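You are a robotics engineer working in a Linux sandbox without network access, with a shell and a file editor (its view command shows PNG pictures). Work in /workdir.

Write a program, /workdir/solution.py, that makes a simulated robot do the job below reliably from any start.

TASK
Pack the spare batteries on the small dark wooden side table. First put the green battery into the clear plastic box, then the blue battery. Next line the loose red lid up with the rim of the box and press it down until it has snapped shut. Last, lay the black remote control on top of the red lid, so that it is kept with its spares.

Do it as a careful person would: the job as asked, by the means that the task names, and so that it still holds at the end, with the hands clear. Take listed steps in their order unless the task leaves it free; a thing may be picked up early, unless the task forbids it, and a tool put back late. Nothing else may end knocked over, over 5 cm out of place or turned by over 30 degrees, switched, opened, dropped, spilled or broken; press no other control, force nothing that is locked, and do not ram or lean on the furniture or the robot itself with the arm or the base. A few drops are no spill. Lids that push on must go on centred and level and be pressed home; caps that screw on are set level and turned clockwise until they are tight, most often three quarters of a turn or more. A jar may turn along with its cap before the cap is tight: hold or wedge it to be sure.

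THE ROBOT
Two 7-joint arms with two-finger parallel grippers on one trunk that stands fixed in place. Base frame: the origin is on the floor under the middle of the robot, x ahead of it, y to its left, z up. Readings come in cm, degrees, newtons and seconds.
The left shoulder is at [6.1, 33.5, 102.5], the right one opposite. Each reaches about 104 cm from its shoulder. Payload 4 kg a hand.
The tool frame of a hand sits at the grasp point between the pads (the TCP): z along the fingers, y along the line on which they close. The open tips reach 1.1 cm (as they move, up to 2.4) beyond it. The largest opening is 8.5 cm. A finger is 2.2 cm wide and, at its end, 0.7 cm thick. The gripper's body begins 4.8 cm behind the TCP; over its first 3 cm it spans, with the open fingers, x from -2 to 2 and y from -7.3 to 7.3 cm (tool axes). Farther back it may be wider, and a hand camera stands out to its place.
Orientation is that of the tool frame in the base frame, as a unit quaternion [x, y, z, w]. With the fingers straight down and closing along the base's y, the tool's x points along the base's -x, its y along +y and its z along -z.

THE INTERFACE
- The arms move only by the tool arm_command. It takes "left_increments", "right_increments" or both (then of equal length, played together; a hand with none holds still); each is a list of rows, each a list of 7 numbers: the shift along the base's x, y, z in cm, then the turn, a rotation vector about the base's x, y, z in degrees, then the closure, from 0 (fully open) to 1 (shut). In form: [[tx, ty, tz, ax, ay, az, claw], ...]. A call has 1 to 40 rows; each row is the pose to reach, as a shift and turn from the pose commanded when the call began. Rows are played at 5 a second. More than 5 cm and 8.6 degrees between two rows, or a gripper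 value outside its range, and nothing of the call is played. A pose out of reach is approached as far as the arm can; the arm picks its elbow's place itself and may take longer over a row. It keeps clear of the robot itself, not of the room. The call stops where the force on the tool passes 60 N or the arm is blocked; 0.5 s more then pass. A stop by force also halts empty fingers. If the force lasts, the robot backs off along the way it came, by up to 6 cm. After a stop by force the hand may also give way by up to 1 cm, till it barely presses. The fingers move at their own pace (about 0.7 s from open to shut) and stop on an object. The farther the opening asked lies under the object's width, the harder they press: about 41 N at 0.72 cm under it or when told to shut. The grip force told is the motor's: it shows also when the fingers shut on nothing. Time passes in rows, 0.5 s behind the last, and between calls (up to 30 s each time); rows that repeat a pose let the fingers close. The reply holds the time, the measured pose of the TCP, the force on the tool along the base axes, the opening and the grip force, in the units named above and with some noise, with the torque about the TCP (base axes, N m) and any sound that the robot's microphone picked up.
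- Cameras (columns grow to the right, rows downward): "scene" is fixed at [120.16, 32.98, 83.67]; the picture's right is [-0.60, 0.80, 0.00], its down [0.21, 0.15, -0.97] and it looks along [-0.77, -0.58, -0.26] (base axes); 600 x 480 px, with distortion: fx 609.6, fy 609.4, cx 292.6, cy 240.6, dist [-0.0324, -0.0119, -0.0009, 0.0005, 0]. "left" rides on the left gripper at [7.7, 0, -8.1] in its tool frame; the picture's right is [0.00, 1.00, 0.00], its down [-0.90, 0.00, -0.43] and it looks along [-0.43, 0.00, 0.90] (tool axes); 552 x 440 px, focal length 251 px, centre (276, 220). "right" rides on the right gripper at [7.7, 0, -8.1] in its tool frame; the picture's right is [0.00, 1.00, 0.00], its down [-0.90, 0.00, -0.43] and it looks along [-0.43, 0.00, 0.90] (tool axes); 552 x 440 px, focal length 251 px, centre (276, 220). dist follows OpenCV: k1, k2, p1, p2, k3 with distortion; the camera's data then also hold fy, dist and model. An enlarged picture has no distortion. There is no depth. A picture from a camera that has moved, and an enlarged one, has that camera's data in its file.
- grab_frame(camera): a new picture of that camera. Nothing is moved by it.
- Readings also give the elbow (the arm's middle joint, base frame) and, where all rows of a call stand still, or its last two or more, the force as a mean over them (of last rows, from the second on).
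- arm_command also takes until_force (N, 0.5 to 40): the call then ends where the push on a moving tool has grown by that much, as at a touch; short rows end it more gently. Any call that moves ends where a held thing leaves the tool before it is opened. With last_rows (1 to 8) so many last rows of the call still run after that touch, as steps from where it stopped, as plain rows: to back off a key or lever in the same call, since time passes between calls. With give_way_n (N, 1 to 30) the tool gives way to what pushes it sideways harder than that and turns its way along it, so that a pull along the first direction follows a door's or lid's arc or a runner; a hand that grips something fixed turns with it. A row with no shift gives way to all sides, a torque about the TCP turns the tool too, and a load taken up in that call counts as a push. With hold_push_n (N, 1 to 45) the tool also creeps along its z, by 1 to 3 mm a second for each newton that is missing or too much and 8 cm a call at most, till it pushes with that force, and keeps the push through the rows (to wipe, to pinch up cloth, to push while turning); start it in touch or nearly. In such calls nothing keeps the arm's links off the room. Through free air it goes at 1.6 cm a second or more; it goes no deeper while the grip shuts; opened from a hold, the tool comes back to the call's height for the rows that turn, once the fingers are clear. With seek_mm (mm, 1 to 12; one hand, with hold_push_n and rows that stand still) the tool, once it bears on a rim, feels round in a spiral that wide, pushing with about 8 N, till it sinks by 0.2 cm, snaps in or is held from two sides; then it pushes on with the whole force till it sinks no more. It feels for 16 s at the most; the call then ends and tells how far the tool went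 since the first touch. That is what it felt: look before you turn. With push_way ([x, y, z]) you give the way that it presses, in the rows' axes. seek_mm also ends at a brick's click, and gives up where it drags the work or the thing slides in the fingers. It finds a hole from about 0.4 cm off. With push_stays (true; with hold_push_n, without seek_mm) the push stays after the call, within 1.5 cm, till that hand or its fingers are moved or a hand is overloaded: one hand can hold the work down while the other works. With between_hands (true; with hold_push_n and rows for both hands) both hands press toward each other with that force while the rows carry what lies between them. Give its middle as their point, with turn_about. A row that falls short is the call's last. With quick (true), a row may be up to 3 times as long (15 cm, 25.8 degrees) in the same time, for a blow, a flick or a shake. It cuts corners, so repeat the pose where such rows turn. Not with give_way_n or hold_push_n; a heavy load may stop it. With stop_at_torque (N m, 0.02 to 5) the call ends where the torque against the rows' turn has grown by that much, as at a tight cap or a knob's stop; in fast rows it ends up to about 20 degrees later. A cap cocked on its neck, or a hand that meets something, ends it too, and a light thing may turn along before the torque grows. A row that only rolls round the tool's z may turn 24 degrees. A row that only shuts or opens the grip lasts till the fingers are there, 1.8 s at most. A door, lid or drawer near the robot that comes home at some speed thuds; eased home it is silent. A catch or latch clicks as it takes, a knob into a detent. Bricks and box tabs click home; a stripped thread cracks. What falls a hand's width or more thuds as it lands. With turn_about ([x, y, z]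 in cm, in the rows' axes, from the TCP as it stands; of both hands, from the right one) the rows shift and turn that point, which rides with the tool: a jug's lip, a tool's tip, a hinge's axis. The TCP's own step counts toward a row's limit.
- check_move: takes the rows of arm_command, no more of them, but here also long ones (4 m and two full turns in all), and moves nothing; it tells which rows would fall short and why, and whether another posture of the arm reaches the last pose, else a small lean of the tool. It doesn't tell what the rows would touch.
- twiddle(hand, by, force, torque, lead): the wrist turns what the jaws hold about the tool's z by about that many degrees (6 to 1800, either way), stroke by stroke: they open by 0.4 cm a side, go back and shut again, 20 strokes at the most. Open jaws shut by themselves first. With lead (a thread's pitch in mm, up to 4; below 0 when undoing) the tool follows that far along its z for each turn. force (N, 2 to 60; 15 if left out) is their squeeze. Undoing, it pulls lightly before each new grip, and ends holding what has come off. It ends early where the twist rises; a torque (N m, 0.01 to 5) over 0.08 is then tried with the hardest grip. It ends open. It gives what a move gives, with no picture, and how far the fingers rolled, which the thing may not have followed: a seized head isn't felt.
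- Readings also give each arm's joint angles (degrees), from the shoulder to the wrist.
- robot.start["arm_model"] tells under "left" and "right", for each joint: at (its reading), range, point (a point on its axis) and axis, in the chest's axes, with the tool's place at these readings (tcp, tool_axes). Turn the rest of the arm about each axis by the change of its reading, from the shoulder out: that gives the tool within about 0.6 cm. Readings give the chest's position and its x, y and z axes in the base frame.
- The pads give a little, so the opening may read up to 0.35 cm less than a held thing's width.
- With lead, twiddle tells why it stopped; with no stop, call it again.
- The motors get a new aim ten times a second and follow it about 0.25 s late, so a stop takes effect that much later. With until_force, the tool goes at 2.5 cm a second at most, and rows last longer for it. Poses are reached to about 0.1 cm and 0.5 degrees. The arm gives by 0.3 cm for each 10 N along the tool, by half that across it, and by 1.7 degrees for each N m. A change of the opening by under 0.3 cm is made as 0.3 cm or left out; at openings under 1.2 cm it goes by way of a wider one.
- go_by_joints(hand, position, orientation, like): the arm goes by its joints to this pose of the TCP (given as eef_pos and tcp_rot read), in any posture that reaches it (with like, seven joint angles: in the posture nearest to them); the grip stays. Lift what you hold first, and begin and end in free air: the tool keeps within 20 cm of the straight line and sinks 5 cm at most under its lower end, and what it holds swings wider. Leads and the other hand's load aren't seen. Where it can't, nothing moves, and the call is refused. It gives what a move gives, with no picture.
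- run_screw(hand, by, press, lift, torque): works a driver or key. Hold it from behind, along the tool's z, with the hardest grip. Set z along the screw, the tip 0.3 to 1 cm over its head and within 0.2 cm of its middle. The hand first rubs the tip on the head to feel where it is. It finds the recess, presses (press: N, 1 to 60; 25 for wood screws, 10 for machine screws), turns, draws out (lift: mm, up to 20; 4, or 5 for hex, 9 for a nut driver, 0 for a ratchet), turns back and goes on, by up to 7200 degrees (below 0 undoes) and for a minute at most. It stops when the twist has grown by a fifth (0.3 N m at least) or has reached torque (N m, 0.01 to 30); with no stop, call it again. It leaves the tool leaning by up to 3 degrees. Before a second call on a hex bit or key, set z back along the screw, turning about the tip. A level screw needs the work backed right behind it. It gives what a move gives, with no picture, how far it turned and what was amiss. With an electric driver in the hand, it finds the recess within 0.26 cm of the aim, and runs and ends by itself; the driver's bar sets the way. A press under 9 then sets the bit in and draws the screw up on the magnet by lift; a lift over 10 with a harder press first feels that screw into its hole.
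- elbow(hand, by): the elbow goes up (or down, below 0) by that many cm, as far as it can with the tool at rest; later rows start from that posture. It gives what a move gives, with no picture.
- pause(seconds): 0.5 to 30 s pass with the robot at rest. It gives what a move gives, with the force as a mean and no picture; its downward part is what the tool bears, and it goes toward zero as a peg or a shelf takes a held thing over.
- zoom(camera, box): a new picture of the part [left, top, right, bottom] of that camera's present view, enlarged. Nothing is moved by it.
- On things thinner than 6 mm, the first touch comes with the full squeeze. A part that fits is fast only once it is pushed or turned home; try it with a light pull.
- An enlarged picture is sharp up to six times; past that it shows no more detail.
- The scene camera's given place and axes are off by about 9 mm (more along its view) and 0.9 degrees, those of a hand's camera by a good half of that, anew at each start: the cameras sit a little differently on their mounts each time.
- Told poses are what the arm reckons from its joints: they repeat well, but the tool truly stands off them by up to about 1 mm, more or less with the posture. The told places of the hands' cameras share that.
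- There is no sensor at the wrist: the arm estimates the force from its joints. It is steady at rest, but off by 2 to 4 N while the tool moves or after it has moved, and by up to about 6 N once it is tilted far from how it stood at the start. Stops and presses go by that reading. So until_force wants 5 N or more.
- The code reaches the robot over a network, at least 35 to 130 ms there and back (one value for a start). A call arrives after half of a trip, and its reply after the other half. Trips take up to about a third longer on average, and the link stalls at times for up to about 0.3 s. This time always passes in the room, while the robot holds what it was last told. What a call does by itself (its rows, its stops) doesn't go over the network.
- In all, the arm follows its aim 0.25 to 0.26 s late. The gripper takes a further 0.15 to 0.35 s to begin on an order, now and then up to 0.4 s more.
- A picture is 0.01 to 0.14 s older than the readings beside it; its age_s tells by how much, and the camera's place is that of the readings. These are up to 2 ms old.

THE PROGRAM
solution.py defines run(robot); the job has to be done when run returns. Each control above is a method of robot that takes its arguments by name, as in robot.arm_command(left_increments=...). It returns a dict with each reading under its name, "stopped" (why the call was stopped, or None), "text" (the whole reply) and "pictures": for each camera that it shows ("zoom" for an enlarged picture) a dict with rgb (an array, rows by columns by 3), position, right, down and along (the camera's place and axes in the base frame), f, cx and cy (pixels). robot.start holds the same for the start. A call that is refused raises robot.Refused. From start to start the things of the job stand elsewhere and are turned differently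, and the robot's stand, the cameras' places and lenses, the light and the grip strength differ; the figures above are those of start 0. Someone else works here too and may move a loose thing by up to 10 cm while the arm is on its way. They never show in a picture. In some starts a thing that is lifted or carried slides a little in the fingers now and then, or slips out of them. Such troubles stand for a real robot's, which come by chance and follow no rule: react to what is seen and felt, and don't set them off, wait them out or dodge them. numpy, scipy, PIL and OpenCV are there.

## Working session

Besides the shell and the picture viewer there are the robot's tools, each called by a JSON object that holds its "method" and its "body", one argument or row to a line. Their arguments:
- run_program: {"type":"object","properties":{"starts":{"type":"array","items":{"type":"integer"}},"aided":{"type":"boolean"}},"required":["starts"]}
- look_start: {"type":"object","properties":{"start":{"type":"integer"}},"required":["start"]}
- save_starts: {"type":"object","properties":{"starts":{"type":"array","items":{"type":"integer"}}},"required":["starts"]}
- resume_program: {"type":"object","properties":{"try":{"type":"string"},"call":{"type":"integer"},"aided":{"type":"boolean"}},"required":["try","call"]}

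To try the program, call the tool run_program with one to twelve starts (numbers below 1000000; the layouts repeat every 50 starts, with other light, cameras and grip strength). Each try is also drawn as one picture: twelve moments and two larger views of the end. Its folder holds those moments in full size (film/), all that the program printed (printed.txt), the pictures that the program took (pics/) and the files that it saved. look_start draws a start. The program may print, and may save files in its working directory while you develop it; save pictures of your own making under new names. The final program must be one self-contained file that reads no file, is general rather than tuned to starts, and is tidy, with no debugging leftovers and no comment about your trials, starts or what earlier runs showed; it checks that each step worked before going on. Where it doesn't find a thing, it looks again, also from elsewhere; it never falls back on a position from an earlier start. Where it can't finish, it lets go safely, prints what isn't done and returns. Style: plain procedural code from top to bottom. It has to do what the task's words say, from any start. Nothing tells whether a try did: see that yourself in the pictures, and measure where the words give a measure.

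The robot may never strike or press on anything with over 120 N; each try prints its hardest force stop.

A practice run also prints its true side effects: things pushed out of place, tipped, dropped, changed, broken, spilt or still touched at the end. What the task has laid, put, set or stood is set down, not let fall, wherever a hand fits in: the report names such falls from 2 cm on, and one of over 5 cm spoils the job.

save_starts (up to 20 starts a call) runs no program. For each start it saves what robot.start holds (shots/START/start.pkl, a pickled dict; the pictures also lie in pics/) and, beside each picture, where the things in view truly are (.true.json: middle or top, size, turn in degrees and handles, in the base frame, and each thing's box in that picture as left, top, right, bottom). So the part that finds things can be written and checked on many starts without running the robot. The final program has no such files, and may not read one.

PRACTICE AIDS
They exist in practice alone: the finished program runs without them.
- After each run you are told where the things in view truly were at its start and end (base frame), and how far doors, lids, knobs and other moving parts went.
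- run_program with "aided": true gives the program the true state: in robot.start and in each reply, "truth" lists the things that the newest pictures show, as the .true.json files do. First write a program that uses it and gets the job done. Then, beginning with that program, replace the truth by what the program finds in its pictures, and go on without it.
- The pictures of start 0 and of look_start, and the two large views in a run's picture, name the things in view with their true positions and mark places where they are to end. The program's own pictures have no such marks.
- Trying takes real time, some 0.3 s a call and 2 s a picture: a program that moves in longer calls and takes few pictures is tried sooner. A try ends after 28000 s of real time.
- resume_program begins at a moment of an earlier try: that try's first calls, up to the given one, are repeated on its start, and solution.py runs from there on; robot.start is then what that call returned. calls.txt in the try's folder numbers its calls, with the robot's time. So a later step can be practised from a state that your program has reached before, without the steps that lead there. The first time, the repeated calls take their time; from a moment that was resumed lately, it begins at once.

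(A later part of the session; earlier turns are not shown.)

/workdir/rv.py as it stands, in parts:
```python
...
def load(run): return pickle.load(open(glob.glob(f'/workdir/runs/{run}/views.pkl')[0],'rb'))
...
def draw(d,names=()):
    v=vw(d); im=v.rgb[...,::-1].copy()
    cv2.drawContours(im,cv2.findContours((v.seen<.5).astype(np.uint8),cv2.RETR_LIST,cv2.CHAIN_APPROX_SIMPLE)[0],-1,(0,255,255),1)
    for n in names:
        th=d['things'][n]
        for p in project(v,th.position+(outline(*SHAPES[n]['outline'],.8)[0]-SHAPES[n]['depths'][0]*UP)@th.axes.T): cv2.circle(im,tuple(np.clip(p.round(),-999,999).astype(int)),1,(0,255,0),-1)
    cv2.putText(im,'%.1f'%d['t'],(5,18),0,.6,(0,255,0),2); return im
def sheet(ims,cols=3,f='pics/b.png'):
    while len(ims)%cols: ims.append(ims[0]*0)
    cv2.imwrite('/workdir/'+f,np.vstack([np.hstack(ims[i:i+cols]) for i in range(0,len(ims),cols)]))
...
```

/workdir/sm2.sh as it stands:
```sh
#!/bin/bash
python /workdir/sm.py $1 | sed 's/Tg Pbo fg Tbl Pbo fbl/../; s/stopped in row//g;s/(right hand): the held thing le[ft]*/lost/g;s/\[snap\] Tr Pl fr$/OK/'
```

{"method": "run_program", "body": {
  "starts": [55,53,54,57,58,59,60,61,62,63,64,65],
  "aided": true
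}}

```text
start 55: the program ran to its end; ended at 411 s after 227 calls; force stops 0; side effects: food box was pushed out of place; picture: runs/028_start55/film.png
truly, at the start (base frame, cm): rechargeable battery middle [77.8, 5.6, 47.7], turned 88.0 degrees; food box middle [82.0, -21.9, 50.0], turned 75.0 degrees; rechargeable battery middle [68.6, -6.6, 47.7], turned 37.0 degrees; disc player remote middle [56.6, 0.2, 47.9], turned -5.0 degrees; lid middle [59.5, -19.5, 48.3], turned -90.0 degrees; disc player remote eject button middle [56.1, 6.9, 49.0], slid to -0.0 (shut 0.0, open 0.2); disc player remote play button middle [55.9, 4.5, 49.0], slid to -0.0 (shut 0.0, open 0.2); disc player remote stop button middle [58.1, 4.3, 49.0], slid to -0.0 (shut 0.0, open 0.2); grey cushion middle [27.1, -48.0, 52.3]
truly, at the end (base frame, cm): rechargeable battery middle [88.7, -20.1, 48.1], turned 49.0 degrees; food box middle [86.3, -22.4, 50.0], turned 42.0 degrees; rechargeable battery middle [85.7, -22.9, 48.1], turned 43.0 degrees; disc player remote middle [86.7, -22.8, 54.7], turned -50.0 degrees; lid middle [86.3, -22.4, 52.9], turned 42.0 degrees; disc player remote play button middle [89.2, -19.3, 55.8], slid to -0.0 (shut 0.0, open 0.2); disc player remote eject button middle [91.1, -17.7, 55.8], slid to -0.0 (shut 0.0, open 0.2); disc player remote stop button middle [90.6, -20.9, 55.8], slid to -0.0 (shut 0.0, open 0.2); coaster middle [82.0, -2.4, 47.2], turned -90.0 degrees
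truly, parts that move: disc player remote eject button slides from 0 (shut) to 2 (open) mm: -0 at the start, -0 to -0 on the way, -0 at the end; disc player remote play button slides from 0 (shut) to 2 (open) mm: -0 at the start, -0 to -0 on the way, -0 at the end; disc player remote stop button slides from 0 (shut) to 2 (open) mm: -0 at the start, -0 to -0 on the way, -0 at the end
Done: both batteries are in the shut box and the remote lies on its lid.

start 53: the program ran to its end; ended at 202 s after 116 calls; force stops 0; side effects: none; picture: runs/028_start53/film.png
truly, at the start (base frame, cm): rechargeable battery middle [78.3, 4.0, 47.7], turned 0.0 degrees; food box middle [79.0, -19.8, 50.0], turned -148.0 degrees; rechargeable battery middle [72.4, -5.5, 47.7], turned 55.0 degrees; disc player remote middle [66.8, 3.0, 47.9], turned -90.0 degrees; lid middle [63.3, -15.0, 48.8], turned -90.0 degrees; grey cushion middle [27.1, -48.0, 52.3]; disc player remote play button middle [71.0, 4.1, 49.0], slid to -0.0 (shut 0.0, open 0.2); disc player remote stop button middle [71.0, 1.9, 49.0], slid to -0.0 (shut 0.0, open 0.2); disc player remote eject button middle [73.4, 4.1, 49.0], slid to -0.0 (shut 0.0, open 0.2)
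truly, at the end (base frame, cm): rechargeable battery middle [82.4, -20.4, 48.1], turned 123.0 degrees; food box middle [79.7, -20.1, 50.0], turned -148.0 degrees; rechargeable battery middle [79.9, -17.4, 48.1], turned -54.0 degrees; disc player remote middle [79.6, -20.0, 54.7], turned -58.0 degrees; lid middle [79.7, -20.1, 52.9], turned -148.0 degrees; disc player remote play button middle [82.6, -16.8, 55.8], slid to -0.0 (shut 0.0, open 0.2); disc player remote stop button middle [83.8, -18.7, 55.8], slid to -0.0 (shut 0.0, open 0.2); disc player remote eject button middle [84.7, -15.6, 55.8], slid to -0.0 (shut 0.0, open 0.2); coaster middle [85.8, 2.0, 47.2], turned -90.0 degrees
truly, parts that move: disc player remote play button slides from 0 (shut) to 2 (open) mm: -0 at the start, -0 to -0 on the way, -0 at the end; disc player remote stop button slides from 0 (shut) to 2 (open) mm: -0 at the start, -0 to -0 on the way, -0 at the end; disc player remote eject button slides from 0 (shut) to 2 (open) mm: -0 at the start, -0 to -0 on the way, -0 at the end
Done: both batteries are in the shut box and the remote lies on its lid.

start 54: the program ran to its end; ended at 181 s after 105 calls; force stops 0; side effects: none; picture: runs/028_start54/film.png
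truly, at the start (base frame, cm): rechargeable battery middle [65.9, 5.8, 47.7], turned -54.0 degrees; food box middle [70.4, -15.5, 50.0], turned -101.0 degrees; rechargeable battery middle [56.3, -2.6, 47.7], turned 60.0 degrees; disc player remote middle [51.3, 5.1, 47.9], turned -97.0 degrees; lid middle [52.7, -15.0, 48.8], turned -90.0 degrees; disc player remote eject button middle [58.0, 5.4, 49.0], slid to -0.0 (shut 0.0, open 0.2); disc player remote play button middle [55.6, 5.7, 49.0], slid to -0.0 (shut 0.0, open 0.2); disc player remote stop button middle [55.3, 3.5, 49.0], slid to -0.0 (shut 0.0, open 0.2); grey cushion middle [17.1, -48.0, 52.3]; coaster middle [75.2, 2.0, 47.2], turned -90.0 degrees
truly, at the end (base frame, cm): rechargeable battery middle [70.4, -19.3, 48.1], turned -99.0 degrees; food box middle [70.9, -15.6, 50.0], turned -100.0 degrees; rechargeable battery middle [71.6, -12.4, 48.1], turned 80.0 degrees; disc player remote middle [70.7, -15.5, 54.7], turned -10.0 degrees; lid middle [70.9, -15.6, 52.9], turned -100.0 degrees; disc player remote play button middle [70.4, -11.2, 55.8], slid to -0.0 (shut 0.0, open 0.2); disc player remote stop button middle [72.6, -11.6, 55.8], slid to -0.0 (shut 0.0, open 0.2); disc player remote eject button middle [70.9, -8.8, 55.8], slid to -0.0 (shut 0.0, open 0.2); coaster middle [75.2, 2.0, 47.2], turned -90.0 degrees
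truly, parts that move: disc player remote eject button slides from 0 (shut) to 2 (open) mm: -0 at the start, -0 to -0 on the way, -0 at the end; disc player remote play button slides from 0 (shut) to 2 (open) mm: -0 at the start, -0 to -0 on the way, -0 at the end; disc player remote stop button slides from 0 (shut) to 2 (open) mm: -0 at the start, -0 to -0 on the way, -0 at the end
Done: both batteries are in the shut box and the remote lies on its lid.

start 57: the program ran to its end; ended at 170 s after 104 calls; force stops 0; side effects: none; picture: runs/028_start57/film.png
truly, at the start (base frame, cm): rechargeable battery middle [61.4, -1.6, 47.7], turned 92.0 degrees; food box middle [69.0, -19.5, 50.0], turned -90.0 degrees; rechargeable battery middle [58.5, -8.0, 47.7], turned -77.0 degrees; disc player remote middle [58.6, 4.2, 47.9], turned 90.0 degrees; lid middle [54.5, -19.6, 48.3], turned -90.0 degrees; disc player remote stop button middle [54.4, 5.3, 49.0], slid to -0.0 (shut 0.0, open 0.2); disc player remote play button middle [54.4, 3.1, 49.0], slid to -0.0 (shut 0.0, open 0.2); disc player remote eject button middle [52.0, 3.1, 49.0], slid to -0.0 (shut 0.0, open 0.2); coaster middle [77.0, -2.5, 47.2], turned -90.0 degrees
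truly, at the end (base frame, cm): rechargeable battery middle [70.1, -16.3, 48.1], turned 89.0 degrees; food box middle [69.5, -19.5, 50.0], turned -90.0 degrees; rechargeable battery middle [69.6, -22.7, 48.1], turned -89.0 degrees; disc player remote middle [69.5, -19.3, 54.7], turned 0.0 degrees; lid middle [69.5, -19.5, 52.9], turned -90.0 degrees; disc player remote stop button middle [70.6, -15.1, 55.8], slid to -0.0 (shut 0.0, open 0.2); disc player remote play button middle [68.4, -15.1, 55.8], slid to -0.0 (shut 0.0, open 0.2); disc player remote eject button middle [68.4, -12.7, 55.8], slid to -0.0 (shut 0.0, open 0.2); coaster middle [77.0, -2.5, 47.2], turned -90.0 degrees
truly, parts that move: disc player remote stop button slides from 0 (shut) to 2 (open) mm: -0 at the start, -0 to -0 on the way, -0 at the end; disc player remote play button slides from 0 (shut) to 2 (open) mm: -0 at the start, -0 to -0 on the way, -0 at the end; disc player remote eject button slides from 0 (shut) to 2 (open) mm: -0 at the start, -0 to -0 on the way, -0 at the end
Done: both batteries are in the shut box and the remote lies on its lid.

start 58: the program ran to its end; ended at 298 s after 188 calls; force stops 0; side effects: none; picture: runs/028_start58/film.png
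truly, at the start (base frame, cm): rechargeable battery middle [64.5, -4.5, 47.7], turned 0.0 degrees; food box middle [69.5, -25.5, 50.0], turned -108.0 degrees; rechargeable battery middle [61.0, -11.5, 47.7], turned -90.0 degrees; disc player remote middle [52.8, -1.5, 47.9], turned 98.0 degrees; lid middle [49.5, -23.5, 48.8], turned -90.0 degrees; disc player remote stop button middle [48.5, -1.0, 49.0], slid to -0.0 (shut 0.0, open 0.2); disc player remote play button middle [48.8, -3.2, 49.0], slid to -0.0 (shut 0.0, open 0.2); disc player remote eject button middle [46.4, -3.6, 49.0], slid to -0.0 (shut 0.0, open 0.2); coaster middle [72.0, -6.5, 47.2], turned -90.0 degrees
truly, at the end (base frame, cm): rechargeable battery middle [69.5, -22.3, 48.1], turned -106.0 degrees; food box middle [68.7, -25.4, 50.0], turned -106.0 degrees; rechargeable battery middle [67.9, -28.6, 48.1], turned -105.0 degrees; disc player remote middle [68.6, -25.5, 54.7], turned 164.0 degrees; lid middle [68.7, -25.4, 52.9], turned -106.0 degrees; disc player remote stop button middle [66.4, -29.2, 55.8], slid to -0.0 (shut 0.0, open 0.2); disc player remote play button middle [68.5, -29.8, 55.8], slid to -0.0 (shut 0.0, open 0.2); disc player remote eject button middle [67.8, -32.1, 55.8], slid to -0.0 (shut 0.0, open 0.2); coaster middle [72.0, -6.5, 47.2], turned -90.0 degrees
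truly, parts that move: disc player remote stop button slides from 0 (shut) to 2 (open) mm: -0 at the start, -0 to -0 on the way, -0 at the end; disc player remote play button slides from 0 (shut) to 2 (open) mm: -0 at the start, -0 to -0 on the way, -0 at the end; disc player remote eject button slides from 0 (shut) to 2 (open) mm: -0 at the start, -0 to -0 on the way, -0 at the end
Done: both batteries are in the shut box and the remote lies on its lid.

start 59: the program ran to its end; ended at 211 s after 118 calls; force stops 0; side effects: none; picture: runs/028_start59/film.png
truly, at the start (base frame, cm): rechargeable battery middle [67.9, 5.4, 47.7], turned -79.0 degrees; food box middle [72.2, -22.7, 50.0], turned -15.0 degrees; rechargeable battery middle [65.6, -7.9, 47.7], turned -78.0 degrees; disc player remote middle [53.7, 0.1, 47.9], turned -136.0 degrees; lid middle [54.5, -18.7, 48.8], turned -90.0 degrees; disc player remote play button middle [57.4, -2.1, 49.0], slid to -0.0 (shut 0.0, open 0.2); disc player remote stop button middle [55.8, -3.7, 49.0], slid to -0.0 (shut 0.0, open 0.2); disc player remote eject button middle [59.1, -3.9, 49.0], slid to -0.0 (shut 0.0, open 0.2); grey cushion middle [22.1, -48.0, 52.3]; coaster middle [77.0, -1.7, 47.2], turned -90.0 degrees
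truly, at the end (base frame, cm): rechargeable battery middle [68.9, -22.3, 48.1], turned -15.0 degrees; food box middle [72.2, -23.2, 50.0], turned -15.0 degrees; rechargeable battery middle [75.3, -23.9, 48.1], turned -15.0 degrees; disc player remote middle [71.7, -23.0, 54.7], turned 75.0 degrees; lid middle [72.2, -23.2, 52.9], turned -15.0 degrees; disc player remote stop button middle [67.9, -20.9, 55.8], slid to -0.0 (shut 0.0, open 0.2); disc player remote play button middle [67.4, -23.0, 55.8], slid to -0.0 (shut 0.0, open 0.2); disc player remote eject button middle [65.0, -22.4, 55.8], slid to -0.0 (shut 0.0, open 0.2); coaster middle [77.0, -1.7, 47.2], turned -90.0 degrees
truly, parts that move: disc player remote play button slides from 0 (shut) to 2 (open) mm: -0 at the start, -0 to -0 on the way, -0 at the end; disc player remote stop button slides from 0 (shut) to 2 (open) mm: -0 at the start, -0 to -0 on the way, -0 at the end; disc player remote eject button slides from 0 (shut) to 2 (open) mm: -0 at the start, -0 to -0 on the way, -0 at the end
Done: both batteries are in the shut box and the remote lies on its lid.

start 60: the program ran to its end; ended at 178 s after 105 calls; force stops 0; side effects: none; picture: runs/028_start60/film.png
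truly, at the start (base frame, cm): rechargeable battery middle [69.0, 0.6, 47.7], turned -138.0 degrees; food box middle [71.0, -27.0, 50.0], turned -164.0 degrees; rechargeable battery middle [64.0, -13.3, 47.7], turned -87.0 degrees; disc player remote middle [55.9, -1.7, 47.9], turned 38.0 degrees; lid middle [54.5, -25.2, 48.3], turned -90.0 degrees; disc player remote eject button middle [51.0, 2.8, 49.0], slid to -0.0 (shut 0.0, open 0.2); disc player remote play button middle [52.5, 0.9, 49.0], slid to -0.0 (shut 0.0, open 0.2); disc player remote stop button middle [54.2, 2.3, 49.0], slid to -0.0 (shut 0.0, open 0.2); grey cushion middle [22.1, -53.0, 52.3]
truly, at the end (base frame, cm): rechargeable battery middle [74.1, -26.5, 48.1], turned -163.0 degrees; food box middle [71.1, -27.4, 50.0], turned -164.0 degrees; rechargeable battery middle [67.9, -28.3, 48.1], turned -163.0 degrees; disc player remote middle [71.0, -27.3, 54.7], turned -73.0 degrees; lid middle [71.1, -27.4, 52.9], turned 16.0 degrees; disc player remote play button middle [74.7, -25.0, 55.8], slid to -0.0 (shut 0.0, open 0.2); disc player remote stop button middle [75.3, -27.1, 55.8], slid to -0.0 (shut 0.0, open 0.2); disc player remote eject button middle [77.0, -24.3, 55.8], slid to -0.0 (shut 0.0, open 0.2); coaster middle [77.0, -8.1, 47.2], turned -90.0 degrees
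truly, parts that move: disc player remote eject button slides from 0 (shut) to 2 (open) mm: -0 at the start, -0 to -0 on the way, -0 at the end; disc player remote play button slides from 0 (shut) to 2 (open) mm: -0 at the start, -0 to -0 on the way, -0 at the end; disc player remote stop button slides from 0 (shut) to 2 (open) mm: -0 at the start, -0 to -0 on the way, -0 at the end
Done: both batteries are in the shut box and the remote lies on its lid.

start 61: the program ran to its end; ended at 212 s after 125 calls; force stops 0; side effects: none; picture: runs/028_start61/film.png
truly, at the start (base frame, cm): rechargeable battery middle [72.6, 4.8, 47.7], turned 39.0 degrees; food box middle [65.7, -21.3, 50.0], turned -62.0 degrees; rechargeable battery middle [58.2, -4.8, 47.7], turned 170.0 degrees; disc player remote middle [49.4, 1.9, 47.9], turned -8.0 degrees; lid middle [49.5, -21.3, 48.3], turned -90.0 degrees; disc player remote stop button middle [51.1, 5.9, 49.0], slid to -0.0 (shut 0.0, open 0.2); disc player remote eject button middle [49.3, 8.6, 49.0], slid to -0.0 (shut 0.0, open 0.2); disc player remote play button middle [48.9, 6.2, 49.0], slid to -0.0 (shut 0.0, open 0.2); coaster middle [72.0, -4.3, 47.2], turned -90.0 degrees
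truly, at the end (base frame, cm): rechargeable battery middle [63.9, -24.0, 48.1], turned 32.0 degrees; food box middle [64.7, -21.6, 50.0], turned -61.0 degrees; rechargeable battery middle [66.7, -22.3, 48.1], turned -152.0 degrees; disc player remote middle [64.8, -21.5, 54.7], turned 30.0 degrees; lid middle [64.7, -21.6, 52.9], turned -61.0 degrees; disc player remote play button middle [61.8, -18.4, 55.8], slid to -0.0 (shut 0.0, open 0.2); disc player remote stop button middle [63.7, -17.3, 55.8], slid to -0.0 (shut 0.0, open 0.2); disc player remote eject button middle [60.6, -16.3, 55.8], slid to -0.0 (shut 0.0, open 0.2); coaster middle [72.0, -4.3, 47.2], turned -90.0 degrees
truly, parts that move: disc player remote stop button slides from 0 (shut) to 2 (open) mm: -0 at the start, -0 to -0 on the way, -0 at the end; disc player remote eject button slides from 0 (shut) to 2 (open) mm: -0 at the start, -0 to -0 on the way, -0 at the end; disc player remote play button slides from 0 (shut) to 2 (open) mm: -0 at the start, -0 to -0 on the way, -0 at the end
Done: both batteries are in the shut box and the remote lies on its lid.

start 62: the program ran to its end; ended at 181 s after 105 calls; force stops 0; side effects: none; picture: runs/028_start62/film.png
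truly, at the start (base frame, cm): rechargeable battery middle [64.5, 0.8, 47.7], turned 0.0 degrees; food box middle [69.7, -21.8, 50.0], turned 26.0 degrees; rechargeable battery middle [55.7, -6.0, 47.7], turned 106.0 degrees; disc player remote middle [52.1, 4.6, 47.9], turned -109.0 degrees; lid middle [49.5, -18.2, 48.8], turned -90.0 degrees; disc player remote play button middle [56.4, 4.3, 49.0], slid to -0.0 (shut 0.0, open 0.2); disc player remote eject button middle [58.7, 3.5, 49.0], slid to -0.0 (shut 0.0, open 0.2); disc player remote stop button middle [55.7, 2.2, 49.0], slid to -0.0 (shut 0.0, open 0.2); coaster middle [72.0, -1.2, 47.2], turned -90.0 degrees
truly, at the end (base frame, cm): rechargeable battery middle [66.7, -23.8, 48.1], turned 26.0 degrees; food box middle [69.7, -22.3, 50.0], turned 26.0 degrees; rechargeable battery middle [72.7, -21.1, 48.1], turned 26.0 degrees; disc player remote middle [69.7, -22.4, 54.7], turned -64.0 degrees; lid middle [69.7, -22.3, 52.9], turned -154.0 degrees; disc player remote play button middle [73.0, -19.6, 55.8], slid to -0.0 (shut 0.0, open 0.2); disc player remote stop button middle [73.9, -21.6, 55.8], slid to -0.0 (shut 0.0, open 0.2); disc player remote eject button middle [75.1, -18.5, 55.8], slid to -0.0 (shut 0.0, open 0.2); coaster middle [72.0, -1.2, 47.2], turned -90.0 degrees
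truly, parts that move: disc player remote play button slides from 0 (shut) to 2 (open) mm: -0 at the start, -0 to -0 on the way, -0 at the end; disc player remote eject button slides from 0 (shut) to 2 (open) mm: -0 at the start, -0 to -0 on the way, -0 at the end; disc player remote stop button slides from 0 (shut) to 2 (open) mm: -0 at the start, -0 to -0 on the way, -0 at the end
Done: both batteries are in the shut box and the remote lies on its lid.

start 63: the program ran to its end; ended at 189 s after 105 calls; force stops 0; side effects: none; picture: runs/028_start63/film.png
truly, at the start (base frame, cm): rechargeable battery middle [74.0, -1.0, 47.7], turned 0.0 degrees; food box middle [77.0, -22.4, 50.0], turned -139.0 degrees; rechargeable battery middle [70.5, -8.0, 47.7], turned -90.0 degrees; disc player remote middle [60.6, -1.9, 47.9], turned 100.0 degrees; lid middle [59.0, -20.0, 48.8], turned -90.0 degrees; disc player remote stop button middle [56.3, -1.5, 49.0], slid to -0.0 (shut 0.0, open 0.2); disc player remote play button middle [56.7, -3.7, 49.0], slid to -0.0 (shut 0.0, open 0.2); disc player remote eject button middle [54.3, -4.1, 49.0], slid to -0.0 (shut 0.0, open 0.2); grey cushion middle [22.1, -53.0, 52.3]; coaster middle [81.5, -3.0, 47.2], turned -90.0 degrees
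truly, at the end (base frame, cm): rechargeable battery middle [79.1, -19.9, 48.1], turned -137.0 degrees; food box middle [76.6, -22.0, 50.0], turned -139.0 degrees; rechargeable battery middle [74.4, -24.4, 48.1], turned 42.0 degrees; disc player remote middle [76.3, -21.8, 54.7], turned 130.0 degrees; lid middle [76.6, -22.0, 52.9], turned -139.0 degrees; disc player remote stop button middle [72.4, -23.7, 55.8], slid to -0.0 (shut 0.0, open 0.2); disc player remote play button middle [73.8, -25.4, 55.8], slid to -0.0 (shut 0.0, open 0.2); disc player remote eject button middle [72.0, -26.9, 55.8], slid to -0.0 (shut 0.0, open 0.2); coaster middle [81.5, -3.0, 47.2], turned -90.0 degrees
truly, parts that move: disc player remote stop button slides from 0 (shut) to 2 (open) mm: -0 at the start, -0 to -0 on the way, -0 at the end; disc player remote play button slides from 0 (shut) to 2 (open) mm: -0 at the start, -0 to -0 on the way, -0 at the end; disc player remote eject button slides from 0 (shut) to 2 (open) mm: -0 at the start, -0 to -0 on the way, -0 at the end
Done: both batteries are in the shut box and the remote lies on its lid.

start 64: the program ran to its end; ended at 183 s after 105 calls; force stops 0; side effects: none; picture: runs/028_start64/film.png
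truly, at the start (base frame, cm): rechargeable battery middle [69.5, 6.4, 47.7], turned 0.0 degrees; food box middle [74.5, -20.7, 50.0], turned 116.0 degrees; rechargeable battery middle [58.4, -0.4, 47.7], turned 130.0 degrees; disc player remote middle [58.0, 5.4, 47.9], turned -90.0 degrees; lid middle [54.5, -12.6, 48.8], turned -90.0 degrees; disc player remote play button middle [62.2, 6.5, 49.0], slid to -0.0 (shut 0.0, open 0.2); disc player remote eject button middle [64.6, 6.5, 49.0], slid to -0.0 (shut 0.0, open 0.2); disc player remote stop button middle [62.2, 4.3, 49.0], slid to -0.0 (shut 0.0, open 0.2); coaster middle [77.0, 4.4, 47.2], turned -90.0 degrees
truly, at the end (base frame, cm): rechargeable battery middle [76.0, -18.1, 48.1], turned -154.0 degrees; food box middle [75.0, -20.2, 50.0], turned 115.0 degrees; rechargeable battery middle [76.3, -23.5, 48.1], turned 113.0 degrees; disc player remote middle [75.0, -20.2, 54.7], turned -156.0 degrees; lid middle [75.0, -20.2, 52.9], turned -65.0 degrees; disc player remote play button middle [77.7, -23.6, 55.8], slid to -0.0 (shut 0.0, open 0.2); disc player remote stop button middle [75.7, -24.5, 55.8], slid to -0.0 (shut 0.0, open 0.2); disc player remote eject button middle [78.7, -25.8, 55.8], slid to -0.0 (shut 0.0, open 0.2); coaster middle [77.0, 4.4, 47.2], turned -90.0 degrees
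truly, parts that move: disc player remote play button slides from 0 (shut) to 2 (open) mm: -0 at the start, -0 to -0 on the way, -0 at the end; disc player remote eject button slides from 0 (shut) to 2 (open) mm: -0 at the start, -0 to -0 on the way, -0 at the end; disc player remote stop button slides from 0 (shut) to 2 (open) mm: -0 at the start, -0 to -0 on the way, -0 at the end
Done: both batteries are in the shut box and the remote lies on its lid.

start 65: the program ran to its end; ended at 181 s after 104 calls; force stops 0; side effects: none; picture: runs/028_start65/film.png
truly, at the start (base frame, cm): rechargeable battery middle [73.1, 4.0, 47.7], turned 0.0 degrees; food box middle [72.0, -17.5, 50.0], turned 85.0 degrees; rechargeable battery middle [69.6, -3.0, 47.7], turned -90.0 degrees; disc player remote middle [61.6, 3.0, 47.9], turned -90.0 degrees; lid middle [58.1, -15.0, 48.8], turned -90.0 degrees; disc player remote play button middle [65.8, 4.1, 49.0], slid to -0.0 (shut 0.0, open 0.2); disc player remote stop button middle [65.8, 1.9, 49.0], slid to -0.0 (shut 0.0, open 0.2); disc player remote eject button middle [68.2, 4.1, 49.0], slid to -0.0 (shut 0.0, open 0.2); coaster middle [80.6, 2.0, 47.2], turned -90.0 degrees; grey cushion middle [22.1, -48.0, 52.3]
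truly, at the end (base frame, cm): rechargeable battery middle [74.6, -19.2, 48.1], turned -7.0 degrees; food box middle [72.7, -17.6, 50.0], turned 85.0 degrees; rechargeable battery middle [71.5, -15.2, 48.1], turned -7.0 degrees; disc player remote middle [72.5, -17.6, 54.7], turned -6.0 degrees; lid middle [72.7, -17.6, 52.9], turned -96.0 degrees; disc player remote play button middle [71.9, -13.3, 55.8], slid to -0.0 (shut 0.0, open 0.2); disc player remote eject button middle [72.1, -10.9, 55.8], slid to -0.0 (shut 0.0, open 0.2); disc player remote stop button middle [74.0, -13.5, 55.8], slid to -0.0 (shut 0.0, open 0.2); coaster middle [80.6, 2.0, 47.2], turned -90.0 degrees
truly, parts that move: disc player remote play button slides from 0 (shut) to 2 (open) mm: -0 at the start, -0 to -0 on the way, -0 at the end; disc player remote stop button slides from 0 (shut) to 2 (open) mm: -0 at the start, -0 to -0 on the way, -0 at the end; disc player remote eject button slides from 0 (shut) to 2 (open) mm: -0 at the start, -0 to -0 on the way, -0 at the end
Done: both batteries are in the shut box and the remote lies on its lid.
```

```bash
cd /workdir && ./sm2.sh 028; sed -n '/> pack_battery blue/,/> shut_box/p' runs/028_start55/log.txt | grep "plan_\|TOUCH\|locate b\|None\|stopped\|> " | sed 's/  */ /g;s/ j \[[^]]*\]//;s/ERR.*//' | cut -c1-120 | head -40
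```

```text
53 201.7 .. fl pinch seat fl press [snap stops so far: 1] {146.7 heard: snap stops so far: 1  15 (ri} Tr {169.2 stops so far: 1  6 (right hand): th} fr Tr Pl fr
54 180.8 .. fl pinch seat fl press OK
55 411.1 .. fl pinch seat ? BACK {133.0  7 lost} fbo fl ? pinch seat BACK fbo fl ? pinch seat BACK fbo fl pinch seat BACK fbo fl ? pinch seat BACK fbo fl ? pinch seat fl press [snap stops so far: 1] {368.8 heard: snap stops so far: 1  15 (ri} Tr Pl fr
57 170.4 .. fl pinch seat fl press OK
58 297.4 .. fl pinch seat ? BACK fbo fl pinch seat ? BACK fbo fl pinch seat ? BACK fbo fl ? pinch seat fl NUDGE fl press OK
59 210.7 .. fl pinch {116.7  4 lost} fl pinch seat fl press OK
60 177.6 .. fl pinch seat fl press OK
61 211.5 .. fl pinch seat fl pinch seat fl press OK
62 180.5 .. fl pinch seat fl press OK
63 188.8 .. fl pinch seat fl press OK
64 183.1 .. fl pinch seat fl press OK
65 180.7 .. fl pinch seat fl press OK
 61.8 > pack_battery blue
 61.8 > take blue
 61.8 < plan_grip cost 0.31 [68.52 -6.46 50.03] [127. 5. 0.] open 2.8 (0.0s)
 64.8 < locate blue [68.53 -6.47 48.75] yaw 127.3 tilt 0.0 m 0.97 
 71.6 . 13 [68.46 -6.43 49.44] [127.2 4.8 -0.2] F [0 1 1] w 2.75 TOUCH
 75.5 > put box
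 75.5 < plan_into_box cost 7.12 [ 81.38 -22.53 50.38] [165. 16. 0.] open 2.1 (1.1s)
 80.2 < locate box [ 82.02 -21.88 53.1 ] yaw 75.2 tilt 0.0 m 1.00 
 89.0 . 22 [ 81.39 -22.56 50.48] [165.3 15.9 -0.1] F [-2 1 3] w 1.39 TOUCH
 92.5 > find blue
 96.7 < locate blue [ 81.65 -22.55 48.8 ] yaw 165.2 tilt 0.0 m 0.97 
 96.7 < locate box [ 82.03 -21.88 53.08] yaw 75.0 tilt 0.0 m 1.00 
 96.7 > shut_box
```

```bash
cd /workdir && for s in 55 58; do echo == $s; sed -n '/> shut_box/,/> press_lid/p' runs/028_start$s/log.txt | grep -A4 "> seat_lid" | grep -v "seat_lid\|^--\|put_lid_back" | sed 's/  */ /g;s/(tilt.*//' | cut -c1-110 | awk 'NR%3!=0' | head -12; done; for s in 53 55; do grep -B1 -A1 ' \. 15 .*snap' runs/028_start$s/log.txt | sed 's/  */ /g'| cut -c1-190; done
python - <<'E'
from rv import *
ims=[]
for run in ('028_start55','028_start58'):
    V=[d for d in load(run) if d['held'] and d['held'].name=='lid']
    ims+=[cv2.resize(draw(d,['box']),None,fx=.8,fy=.8) for d in V[:3]]
sheet(ims,3)
E
```

```text
== 55
 120.3 . 21 [ 74.03 -23.95 59.66] [-45.1 -21.5 -0.7] F [-4 3 0] w 1.19 j [-10 58 46 42 87]
 122.3 . 7 [ 82.4 -30.31 59.64] [-16.1 -22.7 0.1] F [-1 1 0] w 1.19 j [-22 50 52 35 128]
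 163.0 . 25 [ 80.64 -28.36 59.5 ] [-46.6 -18.5 0.2] F [-2 1 -1] w 1.19 j [-14 35 37 52 106]
 164.2 . 3 [ 82.22 -29.82 59.52] [-41.7 -19. 0.1] F [-1 1 0] w 1.19 j [-15 32 37 52 114]
 207.6 . 25 [ 82.25 -29.83 59.52] [-41.6 -18.9 -0.1] F [-2 2 0] w 1.19 j [-13 31 35 52 115]
 207.6 < locate box [ 85.34 -27.4 53.04] yaw 133.8 tilt 0.0 m 0.81 ERR [-0.06 -5.4 -0.06] 85.8 
 250.5 . 25 [ 82.19 -29.91 59.61] [-42.7 -19.3 -0.1] F [-2 1 0] w 1.19 j [-12 31 34 52 113]
 250.5 < locate box [ 85.25 -27.57 53.09] yaw 131.6 tilt 0.0 m 0.77 ERR [-0.15 -5.57 -0.01] 83.6 
 293.8 . 25 [ 82.18 -29.81 59.49] [-41.4 -19.3 -0.3] F [-2 2 1] w 1.19 j [-11 32 33 51 115]
 293.8 < locate box [ 85.21 -27.56 53.06] yaw 131.2 tilt 0.0 m 0.73 ERR [-0.19 -5.56 -0.04] 83.2 
 338.7 . 25 [ 82.21 -29.73 59.59] [-41.4 -18.9 0. ] F [-2 1 0] w 1.19 j [-11 32 32 51 115]
 338.7 < locate box [ 85.47 -22.29 53.08] yaw 43.5 tilt 0.0 m 0.69 ERR [ 0.07 -0.29 -0.02] -4.5 
== 58
 108.9 . 13 [65.04 -6.07 59.3 ] [179.6 3.2 -0.2] F [ 0 0 -1] w 1.3 j [ 5 58 -6 42 -22]
 108.9 < locate None (0.1s)
 144.8 . 13 [65.05 -5.94 59.39] [179.5 3.1 -0.1] F [-1 2 -1] w 1.22 j [ 8 58 -9 43 -21]
 144.8 < locate None (0.1s)
 181.6 . 13 [ 65.05 -21.8 59.48] [179.5 -1. -0.1] F [ 0 0 -1] w 1.19 j [ 3 66 -4 41 -8]
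 181.6 < locate None (0.2s)
 217.2 . 15 [ 67.75 -16.7 59.27] [162.5 3.2 0.2] F [ 0 1 -1] w 1.3 j [ 13 61 -16 42 -24]
 217.2 < locate box [ 69.34 -25.51 53.14] yaw 72.5 tilt 0.0 m 0.98 ERR [-0.16 -0.01 0.04] 0.5 
 219.6 . 2 [ 69.96 -17.3 58.47] [164.6 2.1 0.1] F [0 1 0] w 1.3 j [ 12 52 -15 48 -22]
 142.7 . 9 [ 79.14 -20.08 56.09] [176.9 10.1 -0.3] F [0 0 2] w 0.0 j [ -3 32 6 49 -17] TOUCH
 146.7 . 15 [ 79.15 -20.09 55.98] [176.8 11.2 -0.7] F [-1 -1 4] w 0.0 j [ -2 35 6 46 -17] heard: snap stops so far: 1 stopped in row 15 (right hand): the arm was blocked; the commanded pose 
 149.3 . 10 [ 80.65 -19.79 59.83] [176.8 11.3 -0.7] F [1 0 0] w 0.0 j [ -3 31 6 51 -16] stops so far: 1
 364.7 . 9 [ 85.09 -22.61 56.11] [-166.6 20. -0.1] F [-1 2 3] w 0.0 j [-7 28 6 40 6] TOUCH
 368.8 . 15 [ 85.25 -22.65 56. ] [-166.6 21.7 -0.1] F [-4 1 5] w 0.0 j [-7 31 6 36 6] heard: snap stops so far: 1 stopped in row 15 (right hand): the arm was blocked; the commanded pose is n
 371.6 . 10 [ 86.63 -22.41 59.84] [-166.5 21.8 0. ] F [-1 1 0] w 0.0 j [-7 28 5 41 6] stops so far: 1
```

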